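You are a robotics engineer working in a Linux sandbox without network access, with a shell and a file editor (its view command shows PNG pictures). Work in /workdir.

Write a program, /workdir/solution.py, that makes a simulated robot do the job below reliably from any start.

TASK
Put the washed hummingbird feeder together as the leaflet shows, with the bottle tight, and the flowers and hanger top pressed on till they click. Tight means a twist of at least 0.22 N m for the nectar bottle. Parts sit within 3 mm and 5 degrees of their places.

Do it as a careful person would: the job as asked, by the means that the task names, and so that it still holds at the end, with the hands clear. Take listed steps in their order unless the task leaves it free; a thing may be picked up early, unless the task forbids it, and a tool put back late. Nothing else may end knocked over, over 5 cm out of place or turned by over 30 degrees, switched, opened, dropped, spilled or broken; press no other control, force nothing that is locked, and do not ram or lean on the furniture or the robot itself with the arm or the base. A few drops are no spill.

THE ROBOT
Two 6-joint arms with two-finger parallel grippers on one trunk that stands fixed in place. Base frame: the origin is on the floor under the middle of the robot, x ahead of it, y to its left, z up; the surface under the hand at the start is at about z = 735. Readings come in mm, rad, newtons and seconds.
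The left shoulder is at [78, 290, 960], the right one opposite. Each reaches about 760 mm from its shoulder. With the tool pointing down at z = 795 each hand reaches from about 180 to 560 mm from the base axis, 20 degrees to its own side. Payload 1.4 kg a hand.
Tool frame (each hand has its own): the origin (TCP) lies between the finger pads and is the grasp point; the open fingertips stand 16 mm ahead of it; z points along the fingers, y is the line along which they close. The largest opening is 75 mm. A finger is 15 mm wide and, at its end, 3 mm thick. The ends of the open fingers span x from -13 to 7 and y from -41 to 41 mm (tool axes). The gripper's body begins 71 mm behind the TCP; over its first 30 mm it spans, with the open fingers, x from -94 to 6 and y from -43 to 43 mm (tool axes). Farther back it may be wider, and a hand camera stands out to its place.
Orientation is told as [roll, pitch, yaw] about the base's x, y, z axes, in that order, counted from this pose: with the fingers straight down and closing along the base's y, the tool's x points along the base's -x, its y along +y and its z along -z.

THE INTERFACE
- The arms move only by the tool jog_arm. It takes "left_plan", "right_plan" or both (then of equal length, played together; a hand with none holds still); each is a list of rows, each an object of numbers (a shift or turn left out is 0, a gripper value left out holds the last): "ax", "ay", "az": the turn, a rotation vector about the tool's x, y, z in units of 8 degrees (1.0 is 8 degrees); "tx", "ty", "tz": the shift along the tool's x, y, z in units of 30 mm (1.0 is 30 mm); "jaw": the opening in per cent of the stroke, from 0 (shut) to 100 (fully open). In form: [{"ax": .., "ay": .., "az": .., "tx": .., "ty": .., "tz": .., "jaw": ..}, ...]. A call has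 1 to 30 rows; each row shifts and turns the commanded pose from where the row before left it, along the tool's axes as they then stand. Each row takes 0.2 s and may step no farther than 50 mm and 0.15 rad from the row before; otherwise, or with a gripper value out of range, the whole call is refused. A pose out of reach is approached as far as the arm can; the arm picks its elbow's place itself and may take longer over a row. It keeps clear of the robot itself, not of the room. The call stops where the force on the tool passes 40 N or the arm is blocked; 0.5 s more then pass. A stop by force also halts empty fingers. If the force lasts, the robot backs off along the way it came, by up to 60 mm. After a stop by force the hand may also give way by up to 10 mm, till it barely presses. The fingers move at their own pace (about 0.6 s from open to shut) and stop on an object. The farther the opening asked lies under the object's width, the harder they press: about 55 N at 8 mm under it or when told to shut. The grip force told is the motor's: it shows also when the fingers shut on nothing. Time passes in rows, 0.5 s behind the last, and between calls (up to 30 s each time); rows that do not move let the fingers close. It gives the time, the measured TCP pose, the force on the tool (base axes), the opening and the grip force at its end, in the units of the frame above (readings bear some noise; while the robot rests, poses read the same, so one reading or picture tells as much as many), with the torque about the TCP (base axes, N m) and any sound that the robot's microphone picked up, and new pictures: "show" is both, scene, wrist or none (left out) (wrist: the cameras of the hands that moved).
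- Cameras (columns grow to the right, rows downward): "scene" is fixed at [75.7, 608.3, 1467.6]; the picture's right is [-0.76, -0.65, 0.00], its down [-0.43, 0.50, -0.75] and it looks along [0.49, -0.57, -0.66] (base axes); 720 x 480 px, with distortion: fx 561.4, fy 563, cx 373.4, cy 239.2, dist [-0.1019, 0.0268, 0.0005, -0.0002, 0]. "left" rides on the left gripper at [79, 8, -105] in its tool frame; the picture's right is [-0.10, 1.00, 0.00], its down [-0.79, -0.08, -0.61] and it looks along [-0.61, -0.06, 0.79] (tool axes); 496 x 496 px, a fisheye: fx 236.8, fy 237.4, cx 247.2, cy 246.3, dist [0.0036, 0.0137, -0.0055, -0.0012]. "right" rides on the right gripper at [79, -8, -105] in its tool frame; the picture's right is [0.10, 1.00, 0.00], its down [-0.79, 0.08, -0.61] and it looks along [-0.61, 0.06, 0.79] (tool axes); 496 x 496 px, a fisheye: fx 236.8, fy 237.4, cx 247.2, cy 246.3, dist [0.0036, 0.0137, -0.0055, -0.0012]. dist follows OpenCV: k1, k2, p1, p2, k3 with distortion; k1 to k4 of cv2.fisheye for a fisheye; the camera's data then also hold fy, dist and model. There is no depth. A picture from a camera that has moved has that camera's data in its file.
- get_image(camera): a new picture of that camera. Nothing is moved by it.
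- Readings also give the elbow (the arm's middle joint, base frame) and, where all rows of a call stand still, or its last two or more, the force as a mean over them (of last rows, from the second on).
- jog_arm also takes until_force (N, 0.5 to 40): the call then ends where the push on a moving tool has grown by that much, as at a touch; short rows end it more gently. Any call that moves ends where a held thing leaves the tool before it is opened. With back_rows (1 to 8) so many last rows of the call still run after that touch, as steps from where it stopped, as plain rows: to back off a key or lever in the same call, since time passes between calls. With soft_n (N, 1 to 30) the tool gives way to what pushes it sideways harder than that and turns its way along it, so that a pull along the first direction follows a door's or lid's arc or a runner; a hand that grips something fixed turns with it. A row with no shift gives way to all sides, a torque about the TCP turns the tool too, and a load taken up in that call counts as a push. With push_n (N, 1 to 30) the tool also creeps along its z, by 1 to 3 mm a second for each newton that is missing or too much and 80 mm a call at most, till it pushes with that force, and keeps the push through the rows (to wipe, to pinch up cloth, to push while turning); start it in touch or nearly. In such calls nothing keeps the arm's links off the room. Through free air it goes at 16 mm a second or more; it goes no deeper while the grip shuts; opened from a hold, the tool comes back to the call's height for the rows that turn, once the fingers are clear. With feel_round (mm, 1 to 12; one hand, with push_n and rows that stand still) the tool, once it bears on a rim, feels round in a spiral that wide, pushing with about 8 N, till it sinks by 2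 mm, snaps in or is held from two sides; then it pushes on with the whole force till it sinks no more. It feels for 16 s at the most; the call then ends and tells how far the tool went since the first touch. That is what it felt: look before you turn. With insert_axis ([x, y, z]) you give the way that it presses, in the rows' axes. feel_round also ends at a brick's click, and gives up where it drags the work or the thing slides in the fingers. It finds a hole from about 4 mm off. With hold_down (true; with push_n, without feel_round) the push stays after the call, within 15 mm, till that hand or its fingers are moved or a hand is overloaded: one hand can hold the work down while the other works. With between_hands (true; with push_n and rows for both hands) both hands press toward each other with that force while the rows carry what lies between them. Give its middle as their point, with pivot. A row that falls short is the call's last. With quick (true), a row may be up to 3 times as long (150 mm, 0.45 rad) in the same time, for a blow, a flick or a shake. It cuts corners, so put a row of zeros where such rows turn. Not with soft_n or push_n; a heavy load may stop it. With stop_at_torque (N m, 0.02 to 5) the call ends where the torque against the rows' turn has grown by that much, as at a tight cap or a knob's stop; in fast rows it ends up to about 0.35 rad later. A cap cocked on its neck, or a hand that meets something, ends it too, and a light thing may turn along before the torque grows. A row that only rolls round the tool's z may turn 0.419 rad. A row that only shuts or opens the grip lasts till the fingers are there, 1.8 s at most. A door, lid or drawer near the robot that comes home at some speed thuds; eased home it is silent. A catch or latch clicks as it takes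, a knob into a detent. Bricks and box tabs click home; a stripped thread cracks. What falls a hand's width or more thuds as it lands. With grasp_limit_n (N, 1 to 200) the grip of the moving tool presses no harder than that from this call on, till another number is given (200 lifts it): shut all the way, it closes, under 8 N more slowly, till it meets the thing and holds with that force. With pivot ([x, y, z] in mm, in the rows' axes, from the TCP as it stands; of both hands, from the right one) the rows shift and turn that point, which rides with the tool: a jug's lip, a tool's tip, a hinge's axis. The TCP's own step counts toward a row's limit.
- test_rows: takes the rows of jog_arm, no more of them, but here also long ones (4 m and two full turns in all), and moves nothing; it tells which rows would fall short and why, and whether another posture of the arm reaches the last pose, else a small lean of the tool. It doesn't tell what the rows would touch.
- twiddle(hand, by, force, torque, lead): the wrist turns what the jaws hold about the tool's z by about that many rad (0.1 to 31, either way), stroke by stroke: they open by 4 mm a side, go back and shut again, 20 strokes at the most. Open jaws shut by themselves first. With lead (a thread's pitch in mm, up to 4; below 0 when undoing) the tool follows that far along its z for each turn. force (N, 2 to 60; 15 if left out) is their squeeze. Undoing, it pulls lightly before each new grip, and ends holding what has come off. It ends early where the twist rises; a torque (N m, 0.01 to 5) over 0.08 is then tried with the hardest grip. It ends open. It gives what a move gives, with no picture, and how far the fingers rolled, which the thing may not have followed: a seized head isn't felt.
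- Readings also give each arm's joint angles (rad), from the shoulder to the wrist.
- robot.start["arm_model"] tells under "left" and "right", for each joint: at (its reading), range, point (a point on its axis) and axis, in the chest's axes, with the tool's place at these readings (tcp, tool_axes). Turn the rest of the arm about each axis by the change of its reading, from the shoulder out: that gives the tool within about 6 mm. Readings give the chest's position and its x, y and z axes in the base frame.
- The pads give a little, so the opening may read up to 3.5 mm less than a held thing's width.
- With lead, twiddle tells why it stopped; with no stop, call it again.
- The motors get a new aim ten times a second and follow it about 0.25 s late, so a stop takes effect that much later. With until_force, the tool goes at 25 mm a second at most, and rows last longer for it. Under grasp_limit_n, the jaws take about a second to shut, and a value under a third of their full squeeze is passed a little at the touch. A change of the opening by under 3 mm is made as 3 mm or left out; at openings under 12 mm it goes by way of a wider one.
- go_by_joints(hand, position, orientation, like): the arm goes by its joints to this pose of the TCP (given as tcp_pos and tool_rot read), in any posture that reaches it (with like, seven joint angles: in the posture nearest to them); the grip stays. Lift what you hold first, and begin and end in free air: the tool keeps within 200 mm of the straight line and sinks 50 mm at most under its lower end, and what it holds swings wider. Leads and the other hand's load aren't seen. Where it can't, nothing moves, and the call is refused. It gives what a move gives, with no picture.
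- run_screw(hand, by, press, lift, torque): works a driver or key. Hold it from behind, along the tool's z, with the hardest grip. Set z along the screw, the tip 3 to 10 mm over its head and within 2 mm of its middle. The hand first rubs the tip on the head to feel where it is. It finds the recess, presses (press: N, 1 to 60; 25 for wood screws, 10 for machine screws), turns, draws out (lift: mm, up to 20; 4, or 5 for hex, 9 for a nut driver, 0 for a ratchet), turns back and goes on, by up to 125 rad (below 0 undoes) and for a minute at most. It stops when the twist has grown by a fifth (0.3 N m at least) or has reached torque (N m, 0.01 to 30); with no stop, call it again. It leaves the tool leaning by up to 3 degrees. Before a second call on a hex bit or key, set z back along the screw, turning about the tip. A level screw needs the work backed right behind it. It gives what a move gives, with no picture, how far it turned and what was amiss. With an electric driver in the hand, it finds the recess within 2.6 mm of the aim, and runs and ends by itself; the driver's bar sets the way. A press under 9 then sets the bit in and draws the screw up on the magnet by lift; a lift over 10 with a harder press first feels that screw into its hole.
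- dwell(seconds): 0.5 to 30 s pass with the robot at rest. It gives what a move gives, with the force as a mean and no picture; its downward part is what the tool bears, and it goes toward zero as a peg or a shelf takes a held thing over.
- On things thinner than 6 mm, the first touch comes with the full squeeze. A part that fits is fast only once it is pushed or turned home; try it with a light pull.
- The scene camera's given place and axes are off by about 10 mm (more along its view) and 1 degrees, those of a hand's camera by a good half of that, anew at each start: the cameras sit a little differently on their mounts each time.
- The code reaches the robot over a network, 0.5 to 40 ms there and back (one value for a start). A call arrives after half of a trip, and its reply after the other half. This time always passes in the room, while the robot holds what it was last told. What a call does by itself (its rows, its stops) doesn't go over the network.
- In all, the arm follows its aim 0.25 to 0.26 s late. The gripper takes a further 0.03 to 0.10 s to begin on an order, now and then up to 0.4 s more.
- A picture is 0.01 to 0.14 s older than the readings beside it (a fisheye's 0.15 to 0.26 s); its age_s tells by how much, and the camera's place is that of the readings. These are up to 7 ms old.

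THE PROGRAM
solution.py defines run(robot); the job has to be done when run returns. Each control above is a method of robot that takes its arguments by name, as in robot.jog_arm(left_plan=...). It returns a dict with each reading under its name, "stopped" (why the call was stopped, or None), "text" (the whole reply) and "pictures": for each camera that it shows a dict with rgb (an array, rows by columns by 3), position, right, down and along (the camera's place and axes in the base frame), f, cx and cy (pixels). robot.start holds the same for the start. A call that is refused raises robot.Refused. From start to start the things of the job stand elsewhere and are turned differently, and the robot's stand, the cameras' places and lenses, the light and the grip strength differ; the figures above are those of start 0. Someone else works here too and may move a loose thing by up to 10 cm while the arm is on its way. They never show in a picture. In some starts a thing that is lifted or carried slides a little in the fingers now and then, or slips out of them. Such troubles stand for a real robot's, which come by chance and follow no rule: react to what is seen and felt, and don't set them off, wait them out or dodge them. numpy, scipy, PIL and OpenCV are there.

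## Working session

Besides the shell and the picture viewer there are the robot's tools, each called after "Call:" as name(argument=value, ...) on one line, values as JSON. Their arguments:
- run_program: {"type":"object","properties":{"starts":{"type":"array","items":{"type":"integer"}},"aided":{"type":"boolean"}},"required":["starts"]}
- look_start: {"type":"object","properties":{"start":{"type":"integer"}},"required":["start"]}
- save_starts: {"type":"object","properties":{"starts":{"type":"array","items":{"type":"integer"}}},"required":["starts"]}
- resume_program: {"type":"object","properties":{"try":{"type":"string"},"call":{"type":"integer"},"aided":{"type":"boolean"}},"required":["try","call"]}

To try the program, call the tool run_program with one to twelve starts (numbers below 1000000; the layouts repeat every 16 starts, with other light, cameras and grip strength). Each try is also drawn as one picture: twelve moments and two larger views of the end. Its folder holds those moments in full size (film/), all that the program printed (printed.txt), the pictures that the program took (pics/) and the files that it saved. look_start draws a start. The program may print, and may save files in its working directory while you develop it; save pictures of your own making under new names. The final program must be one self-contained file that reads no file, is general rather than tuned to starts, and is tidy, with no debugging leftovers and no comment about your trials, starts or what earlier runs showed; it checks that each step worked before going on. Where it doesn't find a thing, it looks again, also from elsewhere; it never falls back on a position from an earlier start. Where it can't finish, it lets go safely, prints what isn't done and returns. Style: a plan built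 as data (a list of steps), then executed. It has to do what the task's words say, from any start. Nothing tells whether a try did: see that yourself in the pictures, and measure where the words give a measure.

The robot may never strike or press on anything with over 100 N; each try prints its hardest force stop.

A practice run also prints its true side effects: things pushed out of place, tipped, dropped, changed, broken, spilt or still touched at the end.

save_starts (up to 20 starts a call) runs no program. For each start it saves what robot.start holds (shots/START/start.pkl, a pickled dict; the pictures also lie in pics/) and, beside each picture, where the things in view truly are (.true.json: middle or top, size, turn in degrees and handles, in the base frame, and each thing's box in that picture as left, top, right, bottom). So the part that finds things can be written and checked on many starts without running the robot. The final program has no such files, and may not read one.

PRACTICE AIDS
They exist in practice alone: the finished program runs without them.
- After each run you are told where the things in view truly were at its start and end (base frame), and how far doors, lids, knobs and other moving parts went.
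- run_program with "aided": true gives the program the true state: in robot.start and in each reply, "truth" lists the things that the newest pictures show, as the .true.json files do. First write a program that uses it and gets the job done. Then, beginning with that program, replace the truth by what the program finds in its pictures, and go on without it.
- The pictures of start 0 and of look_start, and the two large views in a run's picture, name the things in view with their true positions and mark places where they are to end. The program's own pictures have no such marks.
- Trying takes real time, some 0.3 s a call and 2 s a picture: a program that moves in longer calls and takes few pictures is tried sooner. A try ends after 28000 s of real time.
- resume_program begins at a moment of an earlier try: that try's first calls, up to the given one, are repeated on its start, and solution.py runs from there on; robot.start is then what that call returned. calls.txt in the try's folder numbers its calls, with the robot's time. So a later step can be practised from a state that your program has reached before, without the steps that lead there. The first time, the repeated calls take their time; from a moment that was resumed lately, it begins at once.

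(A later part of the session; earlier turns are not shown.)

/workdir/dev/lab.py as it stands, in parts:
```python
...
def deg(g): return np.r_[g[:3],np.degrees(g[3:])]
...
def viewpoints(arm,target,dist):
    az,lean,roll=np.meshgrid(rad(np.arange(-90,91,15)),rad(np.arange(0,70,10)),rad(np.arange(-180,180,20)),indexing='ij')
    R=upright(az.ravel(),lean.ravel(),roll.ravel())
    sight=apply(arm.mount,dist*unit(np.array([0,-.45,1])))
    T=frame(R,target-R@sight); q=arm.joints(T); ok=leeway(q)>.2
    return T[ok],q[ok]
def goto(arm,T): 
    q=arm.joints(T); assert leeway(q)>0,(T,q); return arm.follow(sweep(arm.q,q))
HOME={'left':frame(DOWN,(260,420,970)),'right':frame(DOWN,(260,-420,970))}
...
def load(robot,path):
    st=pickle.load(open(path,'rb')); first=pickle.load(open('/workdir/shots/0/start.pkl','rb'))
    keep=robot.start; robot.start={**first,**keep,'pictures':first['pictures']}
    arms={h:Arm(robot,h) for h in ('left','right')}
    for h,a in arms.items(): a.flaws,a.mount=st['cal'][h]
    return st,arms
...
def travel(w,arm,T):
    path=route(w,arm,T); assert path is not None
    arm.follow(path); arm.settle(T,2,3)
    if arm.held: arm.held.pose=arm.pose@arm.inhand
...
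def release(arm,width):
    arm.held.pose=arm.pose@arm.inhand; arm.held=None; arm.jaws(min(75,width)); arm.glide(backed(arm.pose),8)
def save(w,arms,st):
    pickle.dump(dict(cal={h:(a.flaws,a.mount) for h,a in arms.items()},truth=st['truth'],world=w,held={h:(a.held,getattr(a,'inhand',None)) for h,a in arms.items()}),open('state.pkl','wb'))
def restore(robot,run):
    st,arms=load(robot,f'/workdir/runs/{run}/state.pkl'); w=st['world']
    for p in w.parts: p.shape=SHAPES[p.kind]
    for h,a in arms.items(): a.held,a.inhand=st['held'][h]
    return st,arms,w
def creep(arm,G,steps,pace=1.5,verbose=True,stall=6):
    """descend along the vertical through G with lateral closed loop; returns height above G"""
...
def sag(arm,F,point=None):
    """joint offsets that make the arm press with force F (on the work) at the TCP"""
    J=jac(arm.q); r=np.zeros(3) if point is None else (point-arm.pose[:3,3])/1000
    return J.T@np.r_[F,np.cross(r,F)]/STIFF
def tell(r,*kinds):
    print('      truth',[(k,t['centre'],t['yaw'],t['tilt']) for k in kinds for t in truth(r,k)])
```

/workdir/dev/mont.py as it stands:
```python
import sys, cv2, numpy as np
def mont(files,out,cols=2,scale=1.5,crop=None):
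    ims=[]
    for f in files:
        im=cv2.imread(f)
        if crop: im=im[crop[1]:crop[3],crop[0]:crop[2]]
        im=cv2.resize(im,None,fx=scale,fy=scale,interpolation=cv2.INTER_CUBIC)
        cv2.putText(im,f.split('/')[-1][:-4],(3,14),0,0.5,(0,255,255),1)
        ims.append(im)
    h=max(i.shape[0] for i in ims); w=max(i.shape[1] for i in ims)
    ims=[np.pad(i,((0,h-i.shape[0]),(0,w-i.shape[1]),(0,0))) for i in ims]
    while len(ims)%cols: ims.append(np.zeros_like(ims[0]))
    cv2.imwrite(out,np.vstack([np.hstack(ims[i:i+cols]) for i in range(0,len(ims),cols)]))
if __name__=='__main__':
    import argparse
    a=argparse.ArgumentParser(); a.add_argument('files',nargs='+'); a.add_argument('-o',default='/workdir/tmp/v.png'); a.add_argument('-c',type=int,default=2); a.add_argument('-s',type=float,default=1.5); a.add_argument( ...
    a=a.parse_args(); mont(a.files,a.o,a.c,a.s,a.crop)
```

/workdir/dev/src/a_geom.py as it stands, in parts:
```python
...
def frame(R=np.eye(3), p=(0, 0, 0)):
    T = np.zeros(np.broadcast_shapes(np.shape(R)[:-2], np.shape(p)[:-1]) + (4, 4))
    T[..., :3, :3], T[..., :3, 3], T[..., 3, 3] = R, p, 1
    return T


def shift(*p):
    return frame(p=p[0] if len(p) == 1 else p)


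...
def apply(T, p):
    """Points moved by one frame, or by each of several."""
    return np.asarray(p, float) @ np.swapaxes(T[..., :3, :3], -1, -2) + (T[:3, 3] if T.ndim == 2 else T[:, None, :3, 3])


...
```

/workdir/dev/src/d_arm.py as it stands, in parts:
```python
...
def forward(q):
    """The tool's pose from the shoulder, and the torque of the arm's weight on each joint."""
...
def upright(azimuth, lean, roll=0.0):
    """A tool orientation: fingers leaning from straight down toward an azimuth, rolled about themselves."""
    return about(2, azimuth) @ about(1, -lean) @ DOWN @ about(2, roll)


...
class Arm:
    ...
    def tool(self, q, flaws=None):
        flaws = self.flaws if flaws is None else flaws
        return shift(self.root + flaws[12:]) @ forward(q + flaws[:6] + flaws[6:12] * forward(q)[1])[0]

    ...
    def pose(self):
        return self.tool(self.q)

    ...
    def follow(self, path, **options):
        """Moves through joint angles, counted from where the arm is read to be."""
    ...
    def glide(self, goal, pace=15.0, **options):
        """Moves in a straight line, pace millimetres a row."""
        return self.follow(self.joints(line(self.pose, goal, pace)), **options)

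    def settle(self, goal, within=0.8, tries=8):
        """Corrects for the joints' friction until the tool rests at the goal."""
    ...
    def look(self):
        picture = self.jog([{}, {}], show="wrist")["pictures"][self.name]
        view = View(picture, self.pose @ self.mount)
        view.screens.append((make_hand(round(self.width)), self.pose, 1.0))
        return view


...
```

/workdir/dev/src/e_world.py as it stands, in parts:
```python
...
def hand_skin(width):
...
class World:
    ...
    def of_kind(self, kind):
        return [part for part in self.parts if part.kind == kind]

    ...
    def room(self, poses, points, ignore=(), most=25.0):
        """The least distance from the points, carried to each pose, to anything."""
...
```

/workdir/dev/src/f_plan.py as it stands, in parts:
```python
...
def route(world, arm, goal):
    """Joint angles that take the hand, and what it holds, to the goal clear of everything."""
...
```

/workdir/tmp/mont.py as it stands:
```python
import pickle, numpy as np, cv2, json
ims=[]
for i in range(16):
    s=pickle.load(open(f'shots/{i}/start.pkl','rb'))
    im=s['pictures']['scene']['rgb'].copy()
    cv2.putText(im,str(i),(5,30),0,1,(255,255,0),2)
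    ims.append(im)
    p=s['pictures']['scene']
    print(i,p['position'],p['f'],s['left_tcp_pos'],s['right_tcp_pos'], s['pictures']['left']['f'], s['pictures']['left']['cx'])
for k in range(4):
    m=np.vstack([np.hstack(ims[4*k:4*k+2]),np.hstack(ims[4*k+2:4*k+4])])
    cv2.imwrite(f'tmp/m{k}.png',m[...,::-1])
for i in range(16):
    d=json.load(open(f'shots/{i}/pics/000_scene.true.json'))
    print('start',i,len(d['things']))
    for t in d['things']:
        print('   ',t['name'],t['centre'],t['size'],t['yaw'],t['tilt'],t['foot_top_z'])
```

Call:
resume_program(try="023_start0", call=630, aided=true)

```text
start 0: the program ran to its end; ended at 768 s after 45 calls; force stops 0; side effects: feeder roof is still touched; picture: runs/024_start0/film.png
truly, at the start (base frame, mm): nectar dish middle [613.0, -9.0, 773.0], turned 98.0 degrees; feeder cover middle [640.0, 235.0, 758.0], turned -90.0 degrees; perch middle [518.0, 305.0, 754.0], turned 180.0 degrees; perch middle [366.0, 256.0, 742.0], turned -111.0 degrees; perch middle [577.0, 127.0, 754.0], turned -78.0 degrees; perch middle [431.0, 265.0, 754.0], turned -18.0 degrees; perch middle [498.0, 375.0, 747.0], turned -30.0 degrees; perch middle [353.0, -66.0, 742.0], turned 100.0 degrees; feeding flower middle [515.0, -201.0, 755.0], turned -163.0 degrees; feeding flower middle [477.0, -289.0, 755.0], turned 21.0 degrees; feeding flower middle [498.0, -393.0, 743.0], turned 173.0 degrees; feeding flower middle [601.0, -395.0, 743.0], turned 34.0 degrees; feeding flower middle [391.0, -262.0, 743.0], turned -143.0 degrees; feeding flower middle [517.0, -337.0, 755.0], turned -179.0 degrees; nectar bottle middle [655.0, -200.0, 814.0], turned -90.0 degrees; hanger top middle [602.0, -273.0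, 769.0], turned -9.0 degrees
truly, at the end (base frame, mm): nectar dish middle [477.0, -28.0, 773.0], turned -16.0 degrees; feeder cover middle [477.0, -27.0, 777.0], turned 163.0 degrees; perch middle [544.0, 36.0, 758.0], turned 44.0 degrees; perch middle [366.0, 256.0, 742.0], turned -111.0 degrees; perch middle [577.0, 127.0, 754.0], turned -78.0 degrees; perch middle [431.0, 265.0, 754.0], turned -18.0 degrees; perch middle [498.0, 376.0, 747.0], turned -29.0 degrees; perch middle [353.0, -66.0, 742.0], turned 100.0 degrees; feeding flower middle [432.0, -14.0, 784.0], turned 62.0 degrees; feeding flower middle [477.0, -289.0, 755.0], turned 21.0 degrees; feeding flower middle [498.0, -393.0, 743.0], turned 173.0 degrees; feeding flower middle [601.0, -395.0, 743.0], turned 34.0 degrees; feeding flower middle [391.0, -262.0, 743.0], turned -143.0 degrees; feeding flower middle [517.0, -337.0, 755.0], turned -179.0 degrees; nectar bottle middle [477.0, -28.0, 855.0], turned 144.0 degrees; hanger top middle [490.0, -20.0, 938.0], turned 13.0 degrees
F=[-3.0, -1.4, 6.6] M=[0.03, -0.04, 0.03] w=54.7 g=55.0 stop=None {'stops so far': 1}
0 [-0.08  0.47 14.68  0.07  0.19  0.22] [-3.  -1.4  6.6]
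  [35] t=760.1 right n=1 {} p=[475.  -28.5 942.1] F=[-2.3, -1.0, 8.0] M=[-0.02, -0.03, 0.01] w=54.7 g=54.7 stop=None {'stops so far': 1}
1 [ 0.6  -0.73 14.08  0.17  0.25  0.15] [-2.3 -1.   8. ]
  [36] t=760.9 right n=1 {} p=[473.9 -27.7 941.7] F=[-3.3, -2.1, 9.2] M=[-0.01, -0.05, 0.01] w=54.7 g=55.2 stop=None {'stops so far': 1}
2 [-0.51  0.15 13.69  0.13  0.1   0.28] [-3.3 -2.1  9.2]
  [37] t=761.6 right n=1 {} p=[475.  -29.3 941. ] F=[-2.7, -2.1, 11.0] M=[-0.02, -0.06, -0.02] w=54.7 g=54.9 stop=None {'stops so far': 1}
3 [ 0.57 -1.44 12.99  0.17  0.25  0.03] [-2.7 -2.1 11. ]
  [38] t=762.5 right n=1 {} p=[474.1 -27.5 940.5] F=[-2.9, -1.6, 12.9] M=[-0.01, -0.04, -0.01] w=54.7 g=54.7 stop=None {'stops so far': 1}
4 [-0.32  0.35 12.48  0.07  0.19  0.28] [-2.9 -1.6 12.9]
  [39] t=763.4 right n=1 {} p=[476.9 -28.  937.8] F=[0.9, -0.3, 15.1] M=[0.01, -0.1, -0.01] w=54.7 g=54.7 stop=None {'stops so far': 1}
5 [ 2.52 -0.18  9.82  0.34 -0.04  0.15] [ 0.9 -0.3 15.1]
  [40] t=764.1 right n=1 {} p=[475.3 -26.3 937. ] F=[1.2, 0.2, 17.6] M=[0.01, -0.07, 0.05] w=54.7 g=55.5 stop=None {'stops so far': 1}
6 [ 0.93  1.5   9.04  0.21 -0.05  0.28] [ 1.2  0.2 17.6]
  [41] t=764.8 right n=1 {} p=[475.4 -27.4 936.4] F=[-0.3, -1.4, 18.4] M=[0.01, -0.1, 0.05] w=54.7 g=55.0 stop=None {'stops so far': 1}
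7 [1.02 0.41 8.36 0.07 0.2  0.22] [-0.3 -1.4 18.4]
  [42] t=765.5 right n=1 {} p=[473.9 -27.6 934.5] F=[-0.2, -0.5, 21.0] M=[0.02, -0.09, 0.05] w=54.7 g=54.9 stop=None {'stops so far': 1}
8 [-0.51  0.18  6.49 -0.05  0.19  0.35] [-0.2 -0.5 21. ]
  [43] t=766.2 right n=1 {} p=[473.7 -28.3 933.7] F=[0.0, -0.9, 21.9] M=[0.09, -0.11, 0.03] w=54.7 g=54.8 stop=None {'stops so far': 1}
9 [-0.73 -0.52  5.7  -0.1   0.29  0.35] [ 0.  -0.9 21.9]
  [44] t=766.9 right n=1 {} p=[473.6 -28.9 933.2] F=[-1.3, -0.6, 24.8] M=[0.06, -0.16, 0.05] w=54.6 g=54.7 stop=None {'stops so far': 1}
10 [-0.75 -1.13  5.2   0.03  0.17  0.37] [-1.3 -0.6 24.8]
  [45] t=767.8 right n=2 {'show': 'wrist'} p=[473.6 -29.  933.1] F=[0.5, -0.4, 23.7] M=[0.06, -0.13, 0.06] w=54.6 g=54.9 stop=None {'stops so far': 1}
   see hanger held 0.33 166 [ 0.18  0.23 -0.99 -5.71 11.04  0.13]
   see cover  0.59 212 [-7.4  -3.74 -5.92 -0.44 -0.19  0.28]
rel [ 7.25  1.76 10.13 -5.23 11.4   0.16]
      truth [('hanger', [490.0, -20.0, 938.0], 13.0, 31), ('bottle', [477.0, -28.0, 855.0], 144.0, 0)]
```

```bash
cd /workdir && cat runs/024_start0/printed.txt | sed "s/{'stops so far': 1}//" | grep -v "n=[0-9]* {}.*stop=None $" | cut -c1-170; python dev/mont.py runs/024_start0/v0*.png -c 5 -s 0.6
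```

```text
solution.py:10: RuntimeWarning: invalid value encountered in arccos
  c=choose(w,[a],h,goals,lambda n,T:0.03*np.degrees(np.arccos(-T[:,2,2]))); print(describe(c)); seat=inv(cover.pose)@c.goal
1.60 right w54 goal [477. -28. 910.] lean 20 q [0.59 0.73 1.03 1.01 0.02 0.06] grip [-4.44 -1.19 18.82]
  [7] t=734.1 right n=2 {'show': 'wrist'} p=[ 592.8 -273.4  798. ] F=[-0.6, 0.0, 0.8] M=[-0.03, 0.03, -0.04] w=68.0 g=0.1 stop=None 
   see hanger before 0.77 163 [-5.11 -2.12  0.65 -0.15 -0.17 -0.76]
   at grasp True [-0.39 -0.45 -0.13  0.02  0.21 -0.1 ] [-1.8 -0.7 -0.1]
   closed 54.7 54.9 [-0.3  -0.75 -0.63 -0.09  0.26 -0.2 ] [-1.2  1.1 -0.1]
  [15] t=741.8 right n=2 {'show': 'wrist'} p=[ 589.6 -275.8  787.3] F=[-0.3, 0.4, -0.7] M=[0.01, 0.0, -0.03] w=54.7 g=54.9 stop=None 
   see hanger held 0.69 160 [-0.27 -0.04 -0.03 -0.06 -0.36 -0.5 ]
      truth [('hanger', [598.0, -273.0, 788.0], -9.0, 1)]
  [17] t=745.8 right n=2 {'show': 'wrist'} p=[473.  -31.1 964.2] F=[0.9, 1.0, -0.7] M=[-0.01, 0.02, -0.01] w=54.7 g=54.7 stop=None 
   see hanger held 0.68 161 [-0.46  0.41 -0.45 -0.02  0.31  0.  ]
   see cover  0.7 265 [ 1.64  0.14  0.23 -0.26  0.17 -0.59]
   see bottle  0.37 251 [-1.06 -0.55  1.06 -0.03 -0.06 -0.06]
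  [22] t=750.0 right n=2 {'show': 'wrist'} p=[474.9 -28.9 947.6] F=[0.0, 0.4, 0.0] M=[0.0, -0.01, -0.03] w=54.7 g=54.4 stop=None 
   see hanger held 0.67 160 [-0.13 -0.13  0.08 -0.17  0.13  0.06]
   see cover  0.72 264 [-1.02  0.9  -0.01 -0.01  0.11  0.13]
   see bottle  0.36 229 [-1.21 -0.84  1.51 -0.23  0.07 -0.06]
      truth [('hanger', [480.0, -26.0, 947.0], 15.0, 1), ('bottle', [477.0, -28.0, 855.0], 144.0, 0)]
      0 [ 0.29 -0.44 25.03  0.09 -0.08 -0.13] [ 0.1 -1.1  1.7] 0.5
      1 [-0.2   0.26 24.73 -0.01 -0.14 -0.17] [-2.4 -1.9  0.2] 2.2
      2 [-0.01  0.26 25.02  0.14 -0.18 -0.13] [-0.3 -0.4  2.5] 4.5
      3 [-0.21  0.55 24.62  0.15 -0.18  0.22] [0.  0.8 3.7] 6.1
      4 [ 0.07 -0.15 24.62  0.11 -0.33 -0.05] [-2.4 -0.8  1.8] 8.1
      5 [ 0.27 -0.25 24.72  0.11 -0.33 -0.05] [ 0.5 -0.5  3.5] 10.2
      6 [ 0.57 -0.75 24.42  0.24 -0.13 -0.03] [-2.3 -1.3  1.4] 11.9
      7 [ 0.08  0.15 24.32  0.15 -0.18 -0.01] [-0.2  0.   6.1] 13.8
      8 [-0.04  0.23 24.41  0.32 -0.48 -0.01] [-0.3 -1.3  6.9] 15.9
  [33] t=758.3 right n=2 {'show': 'wrist'} p=[474.8 -28.1 943.2] F=[-0.7, -0.5, 5.9] M=[-0.07, 0.05, 0.06] w=54.7 g=54.9 stop=None 
   see hanger held 0.69 158 [ 0.11 -0.17 -0.33 -0.35  0.74 -0.08]
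   see cover  0.7 264 [-0.44 -0.21 -1.05 -0.25  0.12 -0.12]
rel [ 0.37 -0.25 15.18  0.22  0.15  0.03]
      truth [('hanger', [480.0, -25.0, 944.0], 15.0, 1), ('bottle', [477.0, -28.0, 855.0], 144.0, 0)]
0 [-0.08  0.47 14.68  0.07  0.19  0.22] [-3.  -1.4  6.6]
1 [ 0.6  -0.73 14.08  0.17  0.25  0.15] [-2.3 -1.   8. ]
2 [-0.51  0.15 13.69  0.13  0.1   0.28] [-3.3 -2.1  9.2]
3 [ 0.57 -1.44 12.99  0.17  0.25  0.03] [-2.7 -2.1 11. ]
4 [-0.32  0.35 12.48  0.07  0.19  0.28] [-2.9 -1.6 12.9]
5 [ 2.52 -0.18  9.82  0.34 -0.04  0.15] [ 0.9 -0.3 15.1]
6 [ 0.93  1.5   9.04  0.21 -0.05  0.28] [ 1.2  0.2 17.6]
7 [1.02 0.41 8.36 0.07 0.2  0.22] [-0.3 -1.4 18.4]
8 [-0.51  0.18  6.49 -0.05  0.19  0.35] [-0.2 -0.5 21. ]
9 [-0.73 -0.52  5.7  -0.1   0.29  0.35] [ 0.  -0.9 21.9]
10 [-0.75 -1.13  5.2   0.03  0.17  0.37] [-1.3 -0.6 24.8]
  [45] t=767.8 right n=2 {'show': 'wrist'} p=[473.6 -29.  933.1] F=[0.5, -0.4, 23.7] M=[0.06, -0.13, 0.06] w=54.6 g=54.9 stop=None 
   see hanger held 0.33 166 [ 0.18  0.23 -0.99 -5.71 11.04  0.13]
   see cover  0.59 212 [-7.4  -3.74 -5.92 -0.44 -0.19  0.28]
rel [ 7.25  1.76 10.13 -5.23 11.4   0.16]
      truth [('hanger', [490.0, -20.0, 938.0], 13.0, 31), ('bottle', [477.0, -28.0, 855.0], 144.0, 0)]
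```

View /workdir/tmp/v.png

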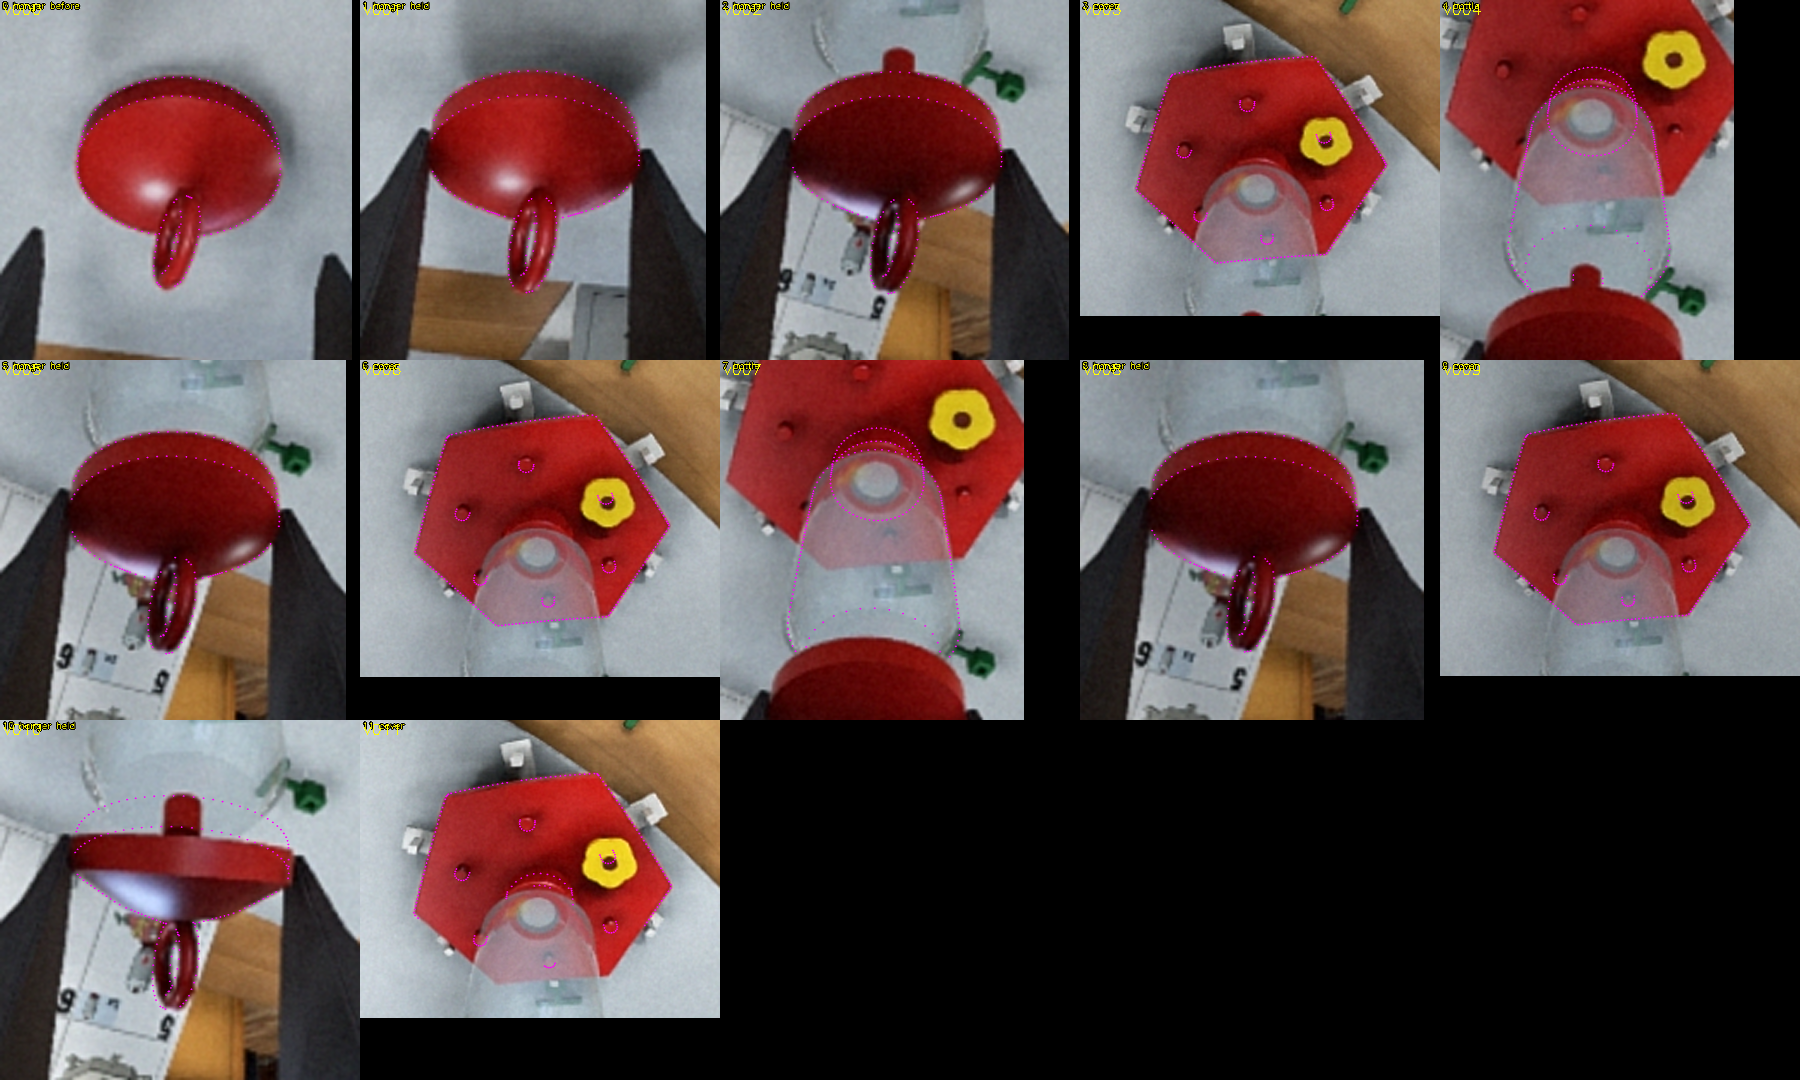

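```bash
cd /workdir && grep rel runs/015_start0/printed.txt; cat dev/dimfit.py; cat > solution.py <<'EOF'
import sys; sys.path.insert(0,'/workdir/dev')
from lab import *
def run(robot):
    st,arms,w=restore(robot,'024_start0'); a=arms['right']; dish=w.of_kind('dish')[0]; cover=w.of_kind('cover')[0]; b=w.of_kind('bottle')[0]
    h=a.held; seat=st['truth']
    a.inhand=inv(a.pose)@shift(3.1,2.3,-2.8)@a.pose@a.inhand
    def goal(): return cover.pose@seat@inv(a.inhand)
    a.glide(shift(0,0,20)@a.pose); a.settle(shift(0,0,16)@goal())
    creep(a,shift(0,0,-10)@goal(),40,pace=2,stall=14)
    a.look(); tell(a.reply,'hanger','bottle'); F=0
    for k in range(11):
        a.follow([a.q+sag(a,-2*Z,h.pose[:3,3])]); print(k,deg(gap(goal(),a.pose)),a.force); F+=2
        if a.reply.get('heard'): print(a.reply['heard']); break
    a.look(); tell(a.reply,'hanger','bottle')
    a.follow([a.q+sag(a,(F+2)*Z*.5)]);a.follow([a.q+sag(a,(F+2)*Z*.5)]); release(a,70)
    w.parts=[p for p in w.parts if p.kind in('dish','cover','bottle','hanger')]
    rng=np.random.default_rng(1); c=cover.pose[:3,3]; out=[]
    for name in ('right','left'):
        a=arms[name]
        for height,dist in ((0,200),(10,230),(20,170),(150,140),(150,180),(80,200),(80,260),(0,260),(150,140),(20,200)):
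            T,q=viewpoints(a,c+[0,0,height],dist); ok=(w.room(T,hand_skin(75),most=40)>25)&((apply(T,hand_skin(75))[...,1]*a.side).min(1)>-250)
            if not ok.any(): continue
            for k in rng.permutation(np.flatnonzero(ok))[:10]:
                path=route(w,a,T[k])
                if path is not None and w.room(a.tool(path),hand_skin(75)).min()>12: break
            else: continue
            a.follow(path); a.jog([{},{}]); v=a.look(); v.screens=v.screens[:1]; out.append((name,a.reply['pictures'][name],v.pose,a.pose,a.width))
        travel(w,a,HOME[name])
    pickle.dump((out,cover.pose),open('views.pkl','wb'))
EOF
```

```text
rel [ 2.92 -1.72 -0.99 -0.9  -1.08 -0.28]
rel [  0.98  -0.17  18.61   1.22  -0.07 179.95]
from dbg import *
from c_vision import *
from scipy.spatial import cKDTree
def dimfit(f,D,obs,fixed=(),iters=6,blur0=1.5,sig=2.0,verbose=True):
    """obs: list of [view,pose,cov]; refines dims D and poses"""
    rng=np.random.default_rng(0)
    D={k:v+(0 if k in fixed else rng.normal()*1e-2) for k,v in D.items()}; keys=[k for k in D if k not in fixed]; D0=dict(D)
    for it in range(iters):
        sh=f(D); key=lambda s:np.c_[s.edges['p'],(s.edges['n1']+s.edges['n2'])]
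        dP=[]
        for k in keys:
            s2=f({**D,k:D[k]+1e-4}); d,j=cKDTree(key(s2)).query(key(sh))
            dP.append(np.where((d<2e-3)[:,None],(s2.edges['p'][j]-sh.edges['p'])/1e-4,0))
        dP=np.stack(dP,-1); n=len(keys)
        A=np.eye(n)/sig**2; b=-np.array([D[k]-D0[k] for k in keys])/sig**2; blur=max(.6,blur0*.75**it); sc=[]
        for ob in obs:
            v,T,cov=ob[:3]
            F=fit_shape([v],sh,T,cov,start=ob[3] if len(ob)>3 else None,search=False); ob[3:]=[F.pose]; sc.append(F.score)
            o=Outline(v,sh,F.pose,1500); off=np.arange(-5,5.1,.5); place,mass=find_peaks(o.evidence(off),off)
            like=mass*np.exp(-.5*(place/blur/1.5)**2); best=like.argmax(1); r=np.arange(len(best)); w=like[r,best]; t=place[r,best]
            Jd=np.einsum('ni,ij,njk->nk',o.J[:,:3],F.pose[:3,:3],dP[o.index]); W=np.linalg.inv(cov)
            w=w/.49; App=(o.J.T*w)@o.J+W; Apd=(o.J.T*w)@Jd; bp=(o.J.T*w)@t-W@gap(T,F.pose)
            A+=(Jd.T*w)@Jd-Apd.T@np.linalg.solve(App,Apd); b+=(Jd.T*w)@t-Apd.T@np.linalg.solve(App,bp)
        s=np.linalg.solve(A,b)
        for k,x in zip(keys,s): D[k]+=x
    sd=np.sqrt(np.diag(np.linalg.inv(A)))
    if verbose: print('scores',np.round(sc,2)); print({k:f'{D[k]:.2f}~{x:.2f}' for k,x in zip(keys,sd)})
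    return D
def multi(v,sh,T,cov,n=12,seed=0):
    rng=np.random.default_rng(seed)
    fs=[fit_shape([v],sh,T,cov,start=nudge(T,rng.multivariate_normal(np.zeros(6),cov)*(k>0))) for k in range(n)]
    return max(fs,key=lambda f:f.score)
```

Call:
resume_program(try="024_start0", call=663, aided=true)

```text
start 0: the program crashed; ended at 781 s after 31 calls; force stops 0; side effects: feeder roof is still touched; picture: runs/025_start0/film.png
truly, at the start (base frame, mm): nectar dish middle [613.0, -9.0, 773.0], turned 98.0 degrees; feeder cover middle [640.0, 235.0, 758.0], turned -90.0 degrees; perch middle [518.0, 305.0, 754.0], turned 180.0 degrees; perch middle [366.0, 256.0, 742.0], turned -111.0 degrees; perch middle [577.0, 127.0, 754.0], turned -78.0 degrees; perch middle [431.0, 265.0, 754.0], turned -18.0 degrees; perch middle [498.0, 375.0, 747.0], turned -30.0 degrees; perch middle [353.0, -66.0, 742.0], turned 100.0 degrees; feeding flower middle [515.0, -201.0, 755.0], turned -163.0 degrees; feeding flower middle [477.0, -289.0, 755.0], turned 21.0 degrees; feeding flower middle [498.0, -393.0, 743.0], turned 173.0 degrees; feeding flower middle [601.0, -395.0, 743.0], turned 34.0 degrees; feeding flower middle [391.0, -262.0, 743.0], turned -143.0 degrees; feeding flower middle [517.0, -337.0, 755.0], turned -179.0 degrees; nectar bottle middle [655.0, -200.0, 814.0], turned -90.0 degrees; hanger top middle [602.0, -273.0, 769.0], turned -9.0 degrees
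truly, at the end (base frame, mm): nectar dish middle [477.0, -28.0, 773.0], turned -16.0 degrees; feeder cover middle [477.0, -28.0, 777.0], turned 163.0 degrees; perch middle [544.0, 36.0, 758.0], turned 44.0 degrees; perch middle [366.0, 256.0, 742.0], turned -111.0 degrees; perch middle [577.0, 127.0, 754.0], turned -78.0 degrees; perch middle [431.0, 265.0, 754.0], turned -18.0 degrees; perch middle [498.0, 376.0, 747.0], turned -29.0 degrees; perch middle [353.0, -66.0, 742.0], turned 100.0 degrees; feeding flower middle [432.0, -14.0, 784.0], turned 62.0 degrees; feeding flower middle [477.0, -289.0, 755.0], turned 21.0 degrees; feeding flower middle [498.0, -393.0, 743.0], turned 173.0 degrees; feeding flower middle [601.0, -395.0, 743.0], turned 34.0 degrees; feeding flower middle [391.0, -262.0, 743.0], turned -143.0 degrees; feeding flower middle [517.0, -337.0, 755.0], turned -179.0 degrees; nectar bottle middle [477.0, -28.0, 855.0], turned 144.0 degrees; hanger top middle [476.0, -26.0, 944.0], turned 15.0 degrees
p=None {'stops so far': 1}
4 [-0.68 -0.19 10.45  0.38 -0.23  0.02] [ 0.2 -0.5 14.2]
  [24] t=776.2 right n=1 {} p=[470.6 -30.5 940.8] F=[0.8, 0.8, 16.7] M=[-0.06, -0.09, -0.02] w=54.7 g=55.1 stop=None {'stops so far': 1}
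5 [-0.68 -0.39 10.05  0.29 -0.28  0.09] [ 0.8  0.8 16.7]
  [25] t=777.0 right n=1 {} p=[469.6 -30.8 940.4] F=[-1.0, -0.2, 16.3] M=[0.04, -0.15, 0.0] w=54.7 g=55.1 stop=None {'stops so far': 1}
6 [-1.69 -0.69  9.58  0.25 -0.11  0.11] [-1.  -0.2 16.3]
  [26] t=777.6 right n=1 {} p=[469.1 -30.6 939.9] F=[0.6, 0.7, 19.2] M=[-0.01, -0.12, -0.02] w=54.7 g=54.5 stop=None {'stops so far': 1}
7 [-2.19 -0.5   9.08  0.15 -0.17  0.07] [ 0.6  0.7 19.2]
  [27] t=778.4 right n=1 {} p=[467.6 -31.1 937.7] F=[0.0, 1.5, 21.2] M=[-0.04, -0.14, 0.02] w=54.7 g=54.8 stop=None {'stops so far': 1}
8 [-3.72 -1.02  6.93  0.08  0.18  0.17] [ 0.   1.5 21.2]
  [28] t=779.2 right n=1 {} p=[467.4 -31.9 937. ] F=[0.6, 2.1, 23.2] M=[-0.05, -0.16, -0.01] w=54.7 g=54.8 stop=None {'stops so far': 1}
9 [-3.85 -1.83  6.23  0.09  0.06  0.2 ] [ 0.6  2.1 23.2]
  [29] t=779.9 right n=1 {} p=[466.9 -32.1 936.2] F=[-1.1, -0.3, 23.9] M=[0.01, -0.22, 0.01] w=54.7 g=55.7 stop=None {'stops so far': 1}
10 [-4.35 -2.03  5.45  0.08  0.18  0.11] [-1.1 -0.3 23.9]
  [30] t=780.8 right n=2 {'show': 'wrist'} p=[466.9 -32.1 936.2] F=[-0.3, 0.9, 23.1] M=[-0.04, -0.2, -0.01] w=54.7 g=54.8 stop=None {'stops so far': 1}
      truth [('hanger', [476.0, -26.0, 944.0], 15.0, 1), ('bottle', [477.0, -28.0, 855.0], 144.0, 0)]
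Traceback (most recent call last):
  File "solution.py", line 15, in run
    a.follow([a.q+sag(a,(F+2)*Z*.5)]);a.follow([a.q+sag(a,(F+2)*Z*.5)]); release(a,70)
    ~~~~~~~~^^^^^^^^^^^^^^^^^^^^^^^^^
  File "/workdir/dev/src/d_arm.py", line 128, in follow
    reply = self.jog(rows[first:first + 30], **options)
  File "/workdir/dev/src/d_arm.py", line 119, in jog
    reply = self.read(self.robot.jog_arm(**{self.name + "_plan": rows}, **options))
                      ~~~~~~~~~~~~~~~~~~^^^^^^^^^^^^^^^^^^^^^^^^^^^^^^^^^^^^^^^^^^
Refused: row 1 steps farther than a row can; nothing moved
```

```bash
cd /workdir && cat runs/025_start0/printed.txt | sed "s/{'stops so far': 1}//" | grep -v "n=[0-9]* {}.*stop=None $" | cut -c1-170
```

```text
      0 [ 0.19 -0.15 23.54  0.13 -0.24 -0.06] [-0.1 -0.2  0.1] 2.1
      1 [-0.14  0.23 23.53  0.33 -0.59 -0.06] [2.5 1.4 3.1] 4.1
      2 [ 0.3   0.26 23.05 -0.05 -0.15 -0.1 ] [-0.8 -0.8  0.9] 5.6
      3 [ 0.29  0.25 23.14  0.01 -0.25 -0.1 ] [-0.4  0.4  2.2] 7.7
      4 [ 0.36 -0.06 23.03  0.47 -0.31 -0.19] [-0.4  1.1  2.5] 9.6
      5 [ 0.37  0.04 22.93  0.33 -0.25  0.22] [0.1 0.4 2.9] 11.5
      6 [ 0.08  0.54 22.74  0.18 -0.21  0.18] [-0.5 -0.2  3.4] 13.3
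      7 [ 0.27  0.33 22.63  0.33 -0.25  0.22] [-0.8 -0.1  4.9] 15.2
  [18] t=771.6 right n=2 {'show': 'wrist'} p=[471.5 -29.8 943.4] F=[-0.4, -0.2, 4.3] M=[-0.04, 0.0, 0.0] w=54.7 g=54.7 stop=None 
      truth [('hanger', [476.0, -25.0, 944.0], 15.0, 1), ('bottle', [477.0, -28.0, 855.0], 144.0, 0)]
0 [ 0.07  0.14 12.04  0.24 -0.11 -0.01] [-1.2 -0.4  5. ]
1 [-0.14  0.43 11.74  0.27 -0.16  0.11] [ 0.2 -0.2  9.4]
2 [-0.94  0.43 11.16  0.21 -0.06 -0.01] [-1.7  0.1  8.4]
3 [-1.76  1.1  10.55  0.33 -0.26  0.22] [-3.  -1.1 10.3]
4 [-0.68 -0.19 10.45  0.38 -0.23  0.02] [ 0.2 -0.5 14.2]
5 [-0.68 -0.39 10.05  0.29 -0.28  0.09] [ 0.8  0.8 16.7]
6 [-1.69 -0.69  9.58  0.25 -0.11  0.11] [-1.  -0.2 16.3]
7 [-2.19 -0.5   9.08  0.15 -0.17  0.07] [ 0.6  0.7 19.2]
8 [-3.72 -1.02  6.93  0.08  0.18  0.17] [ 0.   1.5 21.2]
9 [-3.85 -1.83  6.23  0.09  0.06  0.2 ] [ 0.6  2.1 23.2]
10 [-4.35 -2.03  5.45  0.08  0.18  0.11] [-1.1 -0.3 23.9]
  [30] t=780.8 right n=2 {'show': 'wrist'} p=[466.9 -32.1 936.2] F=[-0.3, 0.9, 23.1] M=[-0.04, -0.2, -0.01] w=54.7 g=54.8 stop=None 
      truth [('hanger', [476.0, -26.0, 944.0], 15.0, 1), ('bottle', [477.0, -28.0, 855.0], 144.0, 0)]
Traceback (most recent call last):
  File "solution.py", line 15, in run
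    a.follow([a.q+sag(a,(F+2)*Z*.5)]);a.follow([a.q+sag(a,(F+2)*Z*.5)]); release(a,70)
    ~~~~~~~~^^^^^^^^^^^^^^^^^^^^^^^^^
  File "/workdir/dev/src/d_arm.py", line 128, in follow
    reply = self.jog(rows[first:first + 30], **options)
  File "/workdir/dev/src/d_arm.py", line 119, in jog
    reply = self.read(self.robot.jog_arm(**{self.name + "_plan": rows}, **options))
                      ~~~~~~~~~~~~~~~~~~^^^^^^^^^^^^^^^^^^^^^^^^^^^^^^^^^^^^^^^^^^
Refused: row 1 steps farther than a row can; nothing moved
```

```bash
cd /workdir && cat > solution.py <<'EOF'
import sys; sys.path.insert(0,'/workdir/dev')
from lab import *
def run(robot):
    st,arms=load(robot,'/workdir/runs/008_start0/state.pkl'); a=arms['right']
    goto(a,frame(upright(.5,.25),(470,-60,860))); a.jog([{},{}])
    cmd=a.q.copy(); out=[]
    def go(d):
        nonlocal cmd
        a.jog([row(inv(forward(cmd)[0])@forward(cmd+d)[0])]); cmd=cmd+d
        out.append(np.r_[cmd,a.q,a.force,a.reply['right_joint angles']])
    for j,s in ((0,.0015),(1,.0015),(2,.002),(3,.004),(4,.004)):
        for n in (12,-20,20,-12):
            for k in range(abs(n)): go(np.eye(6)[j]*s*np.sign(n))
    np.save('id.npy',out)
EOF
```

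```text
(no output)
```

Call:
resume_program(try="008_start0", call=42)

```text
start 0: the program ran to its end; ended at 317 s after 322 calls; force stops 0; side effects: none; picture: runs/026_start0/film.png
truly, at the start (base frame, mm): nectar dish middle [613.0, -9.0, 773.0], turned 98.0 degrees; feeder cover middle [640.0, 235.0, 758.0], turned -90.0 degrees; perch middle [518.0, 305.0, 754.0], turned 180.0 degrees; perch middle [366.0, 256.0, 742.0], turned -111.0 degrees; perch middle [577.0, 127.0, 754.0], turned -78.0 degrees; perch middle [431.0, 265.0, 754.0], turned -18.0 degrees; perch middle [498.0, 375.0, 747.0], turned -30.0 degrees; perch middle [353.0, -66.0, 742.0], turned 100.0 degrees; feeding flower middle [515.0, -201.0, 755.0], turned -163.0 degrees; feeding flower middle [477.0, -289.0, 755.0], turned 21.0 degrees; feeding flower middle [498.0, -393.0, 743.0], turned 173.0 degrees; feeding flower middle [601.0, -395.0, 743.0], turned 34.0 degrees; feeding flower middle [391.0, -262.0, 743.0], turned -143.0 degrees; feeding flower middle [517.0, -337.0, 755.0], turned -179.0 degrees; nectar bottle middle [655.0, -200.0, 814.0], turned -90.0 degrees; hanger top middle [602.0, -273.0, 769.0], turned -9.0 degrees
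truly, at the end (base frame, mm): nectar dish middle [613.0, -9.0, 773.0], turned 98.0 degrees; feeder cover middle [640.0, 235.0, 758.0], turned -90.0 degrees; perch middle [518.0, 305.0, 754.0], turned 180.0 degrees; perch middle [366.0, 256.0, 742.0], turned -111.0 degrees; perch middle [577.0, 127.0, 754.0], turned -78.0 degrees; perch middle [431.0, 265.0, 754.0], turned -18.0 degrees; perch middle [498.0, 375.0, 747.0], turned -30.0 degrees; perch middle [353.0, -66.0, 742.0], turned 100.0 degrees; feeding flower middle [515.0, -201.0, 755.0], turned -163.0 degrees; feeding flower middle [477.0, -289.0, 755.0], turned 21.0 degrees; feeding flower middle [498.0, -393.0, 743.0], turned 173.0 degrees; feeding flower middle [601.0, -395.0, 743.0], turned 34.0 degrees; feeding flower middle [391.0, -262.0, 743.0], turned -143.0 degrees; feeding flower middle [517.0, -337.0, 755.0], turned -179.0 degrees; nectar bottle middle [655.0, -200.0, 814.0], turned -90.0 degrees; hanger top middle [602.0, -273.0, 769.0], turned -9.0 degrees
```

```bash
cd /workdir && python - <<'EOF'
import numpy as np
np.set_printoptions(linewidth=250,suppress=True,precision=1)
d=np.load('runs/026_start0/id.npy')
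for j in range(5):
    s=d[64*j:64*j+64]; c0=d[0,:6]
    print('joint',j+1)
    print(' cmd',((s[:,j]-c0[j])*1000).round(0).astype(int))
    for k in range(6):
        if k==j: print('  q*',((s[:,6+k]-c0[k])*1000).round(0).astype(int))
    print(' others range',np.ptp(s[:,6:12],axis=0)*1000)
EOF
```

```text
joint 1
 cmd [  0   1   3   4   6   7   9  10  12  13  15  16  15  13  12  10   9   7   6   4   3   1   0  -1  -3  -4  -6  -7  -9 -10 -12 -13 -12 -10  -9  -7  -6  -4  -3  -1   0   1   3   4   6   7   9  10  12  13  15  16  15  13  12  10   9   7   6   4   3   1
   0  -1]
  q* [ -1   1   2   4   4   4   7  10   9  13  15  14  14  13  12  12  11   9  10   8   7   6   2   1   1   1  -3  -3  -4  -8 -10 -11 -10  -9  -8  -8  -8  -6  -5  -4  -2  -1   0   2   3   3   5   8  10  12  13  14  14  13  14  12  11  11   9   8   7   4
   4   3]
 others range [26.4  9.8 15.8 13.4  4.8  7.3]
joint 2
 cmd [  1   3   4   6   7   9  10  12  13  15  16  18  16  15  13  12  10   9   7   6   4   3   1   0  -1  -3  -4  -6  -7  -9 -10 -12 -10  -9  -7  -6  -4  -3  -1   0   1   3   4   6   7   9  10  12  13  15  16  18  16  15  13  12  10   9   7   6   4   3
   1   0]
  q* [12 10 11 11 13 11 15 15 20 20 20 25 25 27 27 26 26 28 24 24 25 24 23 13 13 12 13 12 12 12  5  5  5  4  6  6  7  5  6  7  7  7 10  8  9  9 12 12 20 18 18 22 25 25 24 23 23 26 24 24 22 22 23 23]
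 others range [ 5.2 24.2 20.9 17.4  5.6  3.3]
joint 3
 cmd [  2   4   6   8  10  12  14  16  18  20  22  24  22  20  18  16  14  12  10   8   6   4   2   0  -2  -4  -6  -8 -10 -12 -14 -16 -14 -12 -10  -8  -6  -4  -2   0   2   4   6   8  10  12  14  16  18  20  22  24  22  20  18  16  14  12  10   8   6   4
   2   0]
  q* [-13  -5  -3  -2  -5  11   9   9  11  16  17  17  19  13  13  14   9   5   5   5   1   2  -4  -2  -4  -5  -6  -9 -15 -13 -26 -31 -28 -27 -13 -17 -18  -7 -10 -10  -4  -3   3   3   4   3  14  13  13  13  17  19   9   8   7  -2   1   3   7   7  -1  -2
  -4  -4]
 others range [ 5.1 13.1 50.6 14.5  3.2  3.4]
joint 4
 cmd [  4   8  12  16  20  24  28  32  36  40  44  48  44  40  36  32  28  24  20  16  12   8   4   0  -4  -8 -12 -16 -20 -24 -28 -32 -28 -24 -20 -16 -12  -8  -4   0   4   8  12  16  20  24  28  32  36  40  44  48  44  40  36  32  28  24  20  16  12   8
   4   0]
  q* [ -6   4   2   9  10  17  20  21  26  33  34  38  39  39  33  32  30  23  20  16  15  13   2   2  -4  -5 -12 -17 -17 -23 -23 -35 -29 -28 -27 -17 -18 -12 -12 -12  -5  -2   8   9   8  19  19  17  33  33  31  40  39  39  31  36  19  23  24  24   7   7
   5   3]
 others range [ 5.5  7.1 24.9 74.7  4.   3.9]
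joint 5
 cmd [  4   8  12  16  20  24  28  32  36  40  44  48  44  40  36  32  28  24  20  16  12   8   4   0  -4  -8 -12 -16 -20 -24 -28 -32 -28 -24 -20 -16 -12  -8  -4   0   4   8  12  16  20  24  28  32  36  40  44  48  44  40  36  32  28  24  20  16  12   8
   4   0]
  q* [  2   8   9  14  17  18  23  25  29  32  42  42  44  45  38  38  33  28  29  24  22  16  11   5   8  -1  -5  -5  -9 -18 -18 -25 -25 -23 -16 -18 -11 -12  -9  -5   0   4   9  12  15  19  21  31  35  38  38  42  42  42  42  36  36  31  26  21  15  17
  13   8]
 others range [ 6.   5.1 17.7 13.2 70.   6.5]
```

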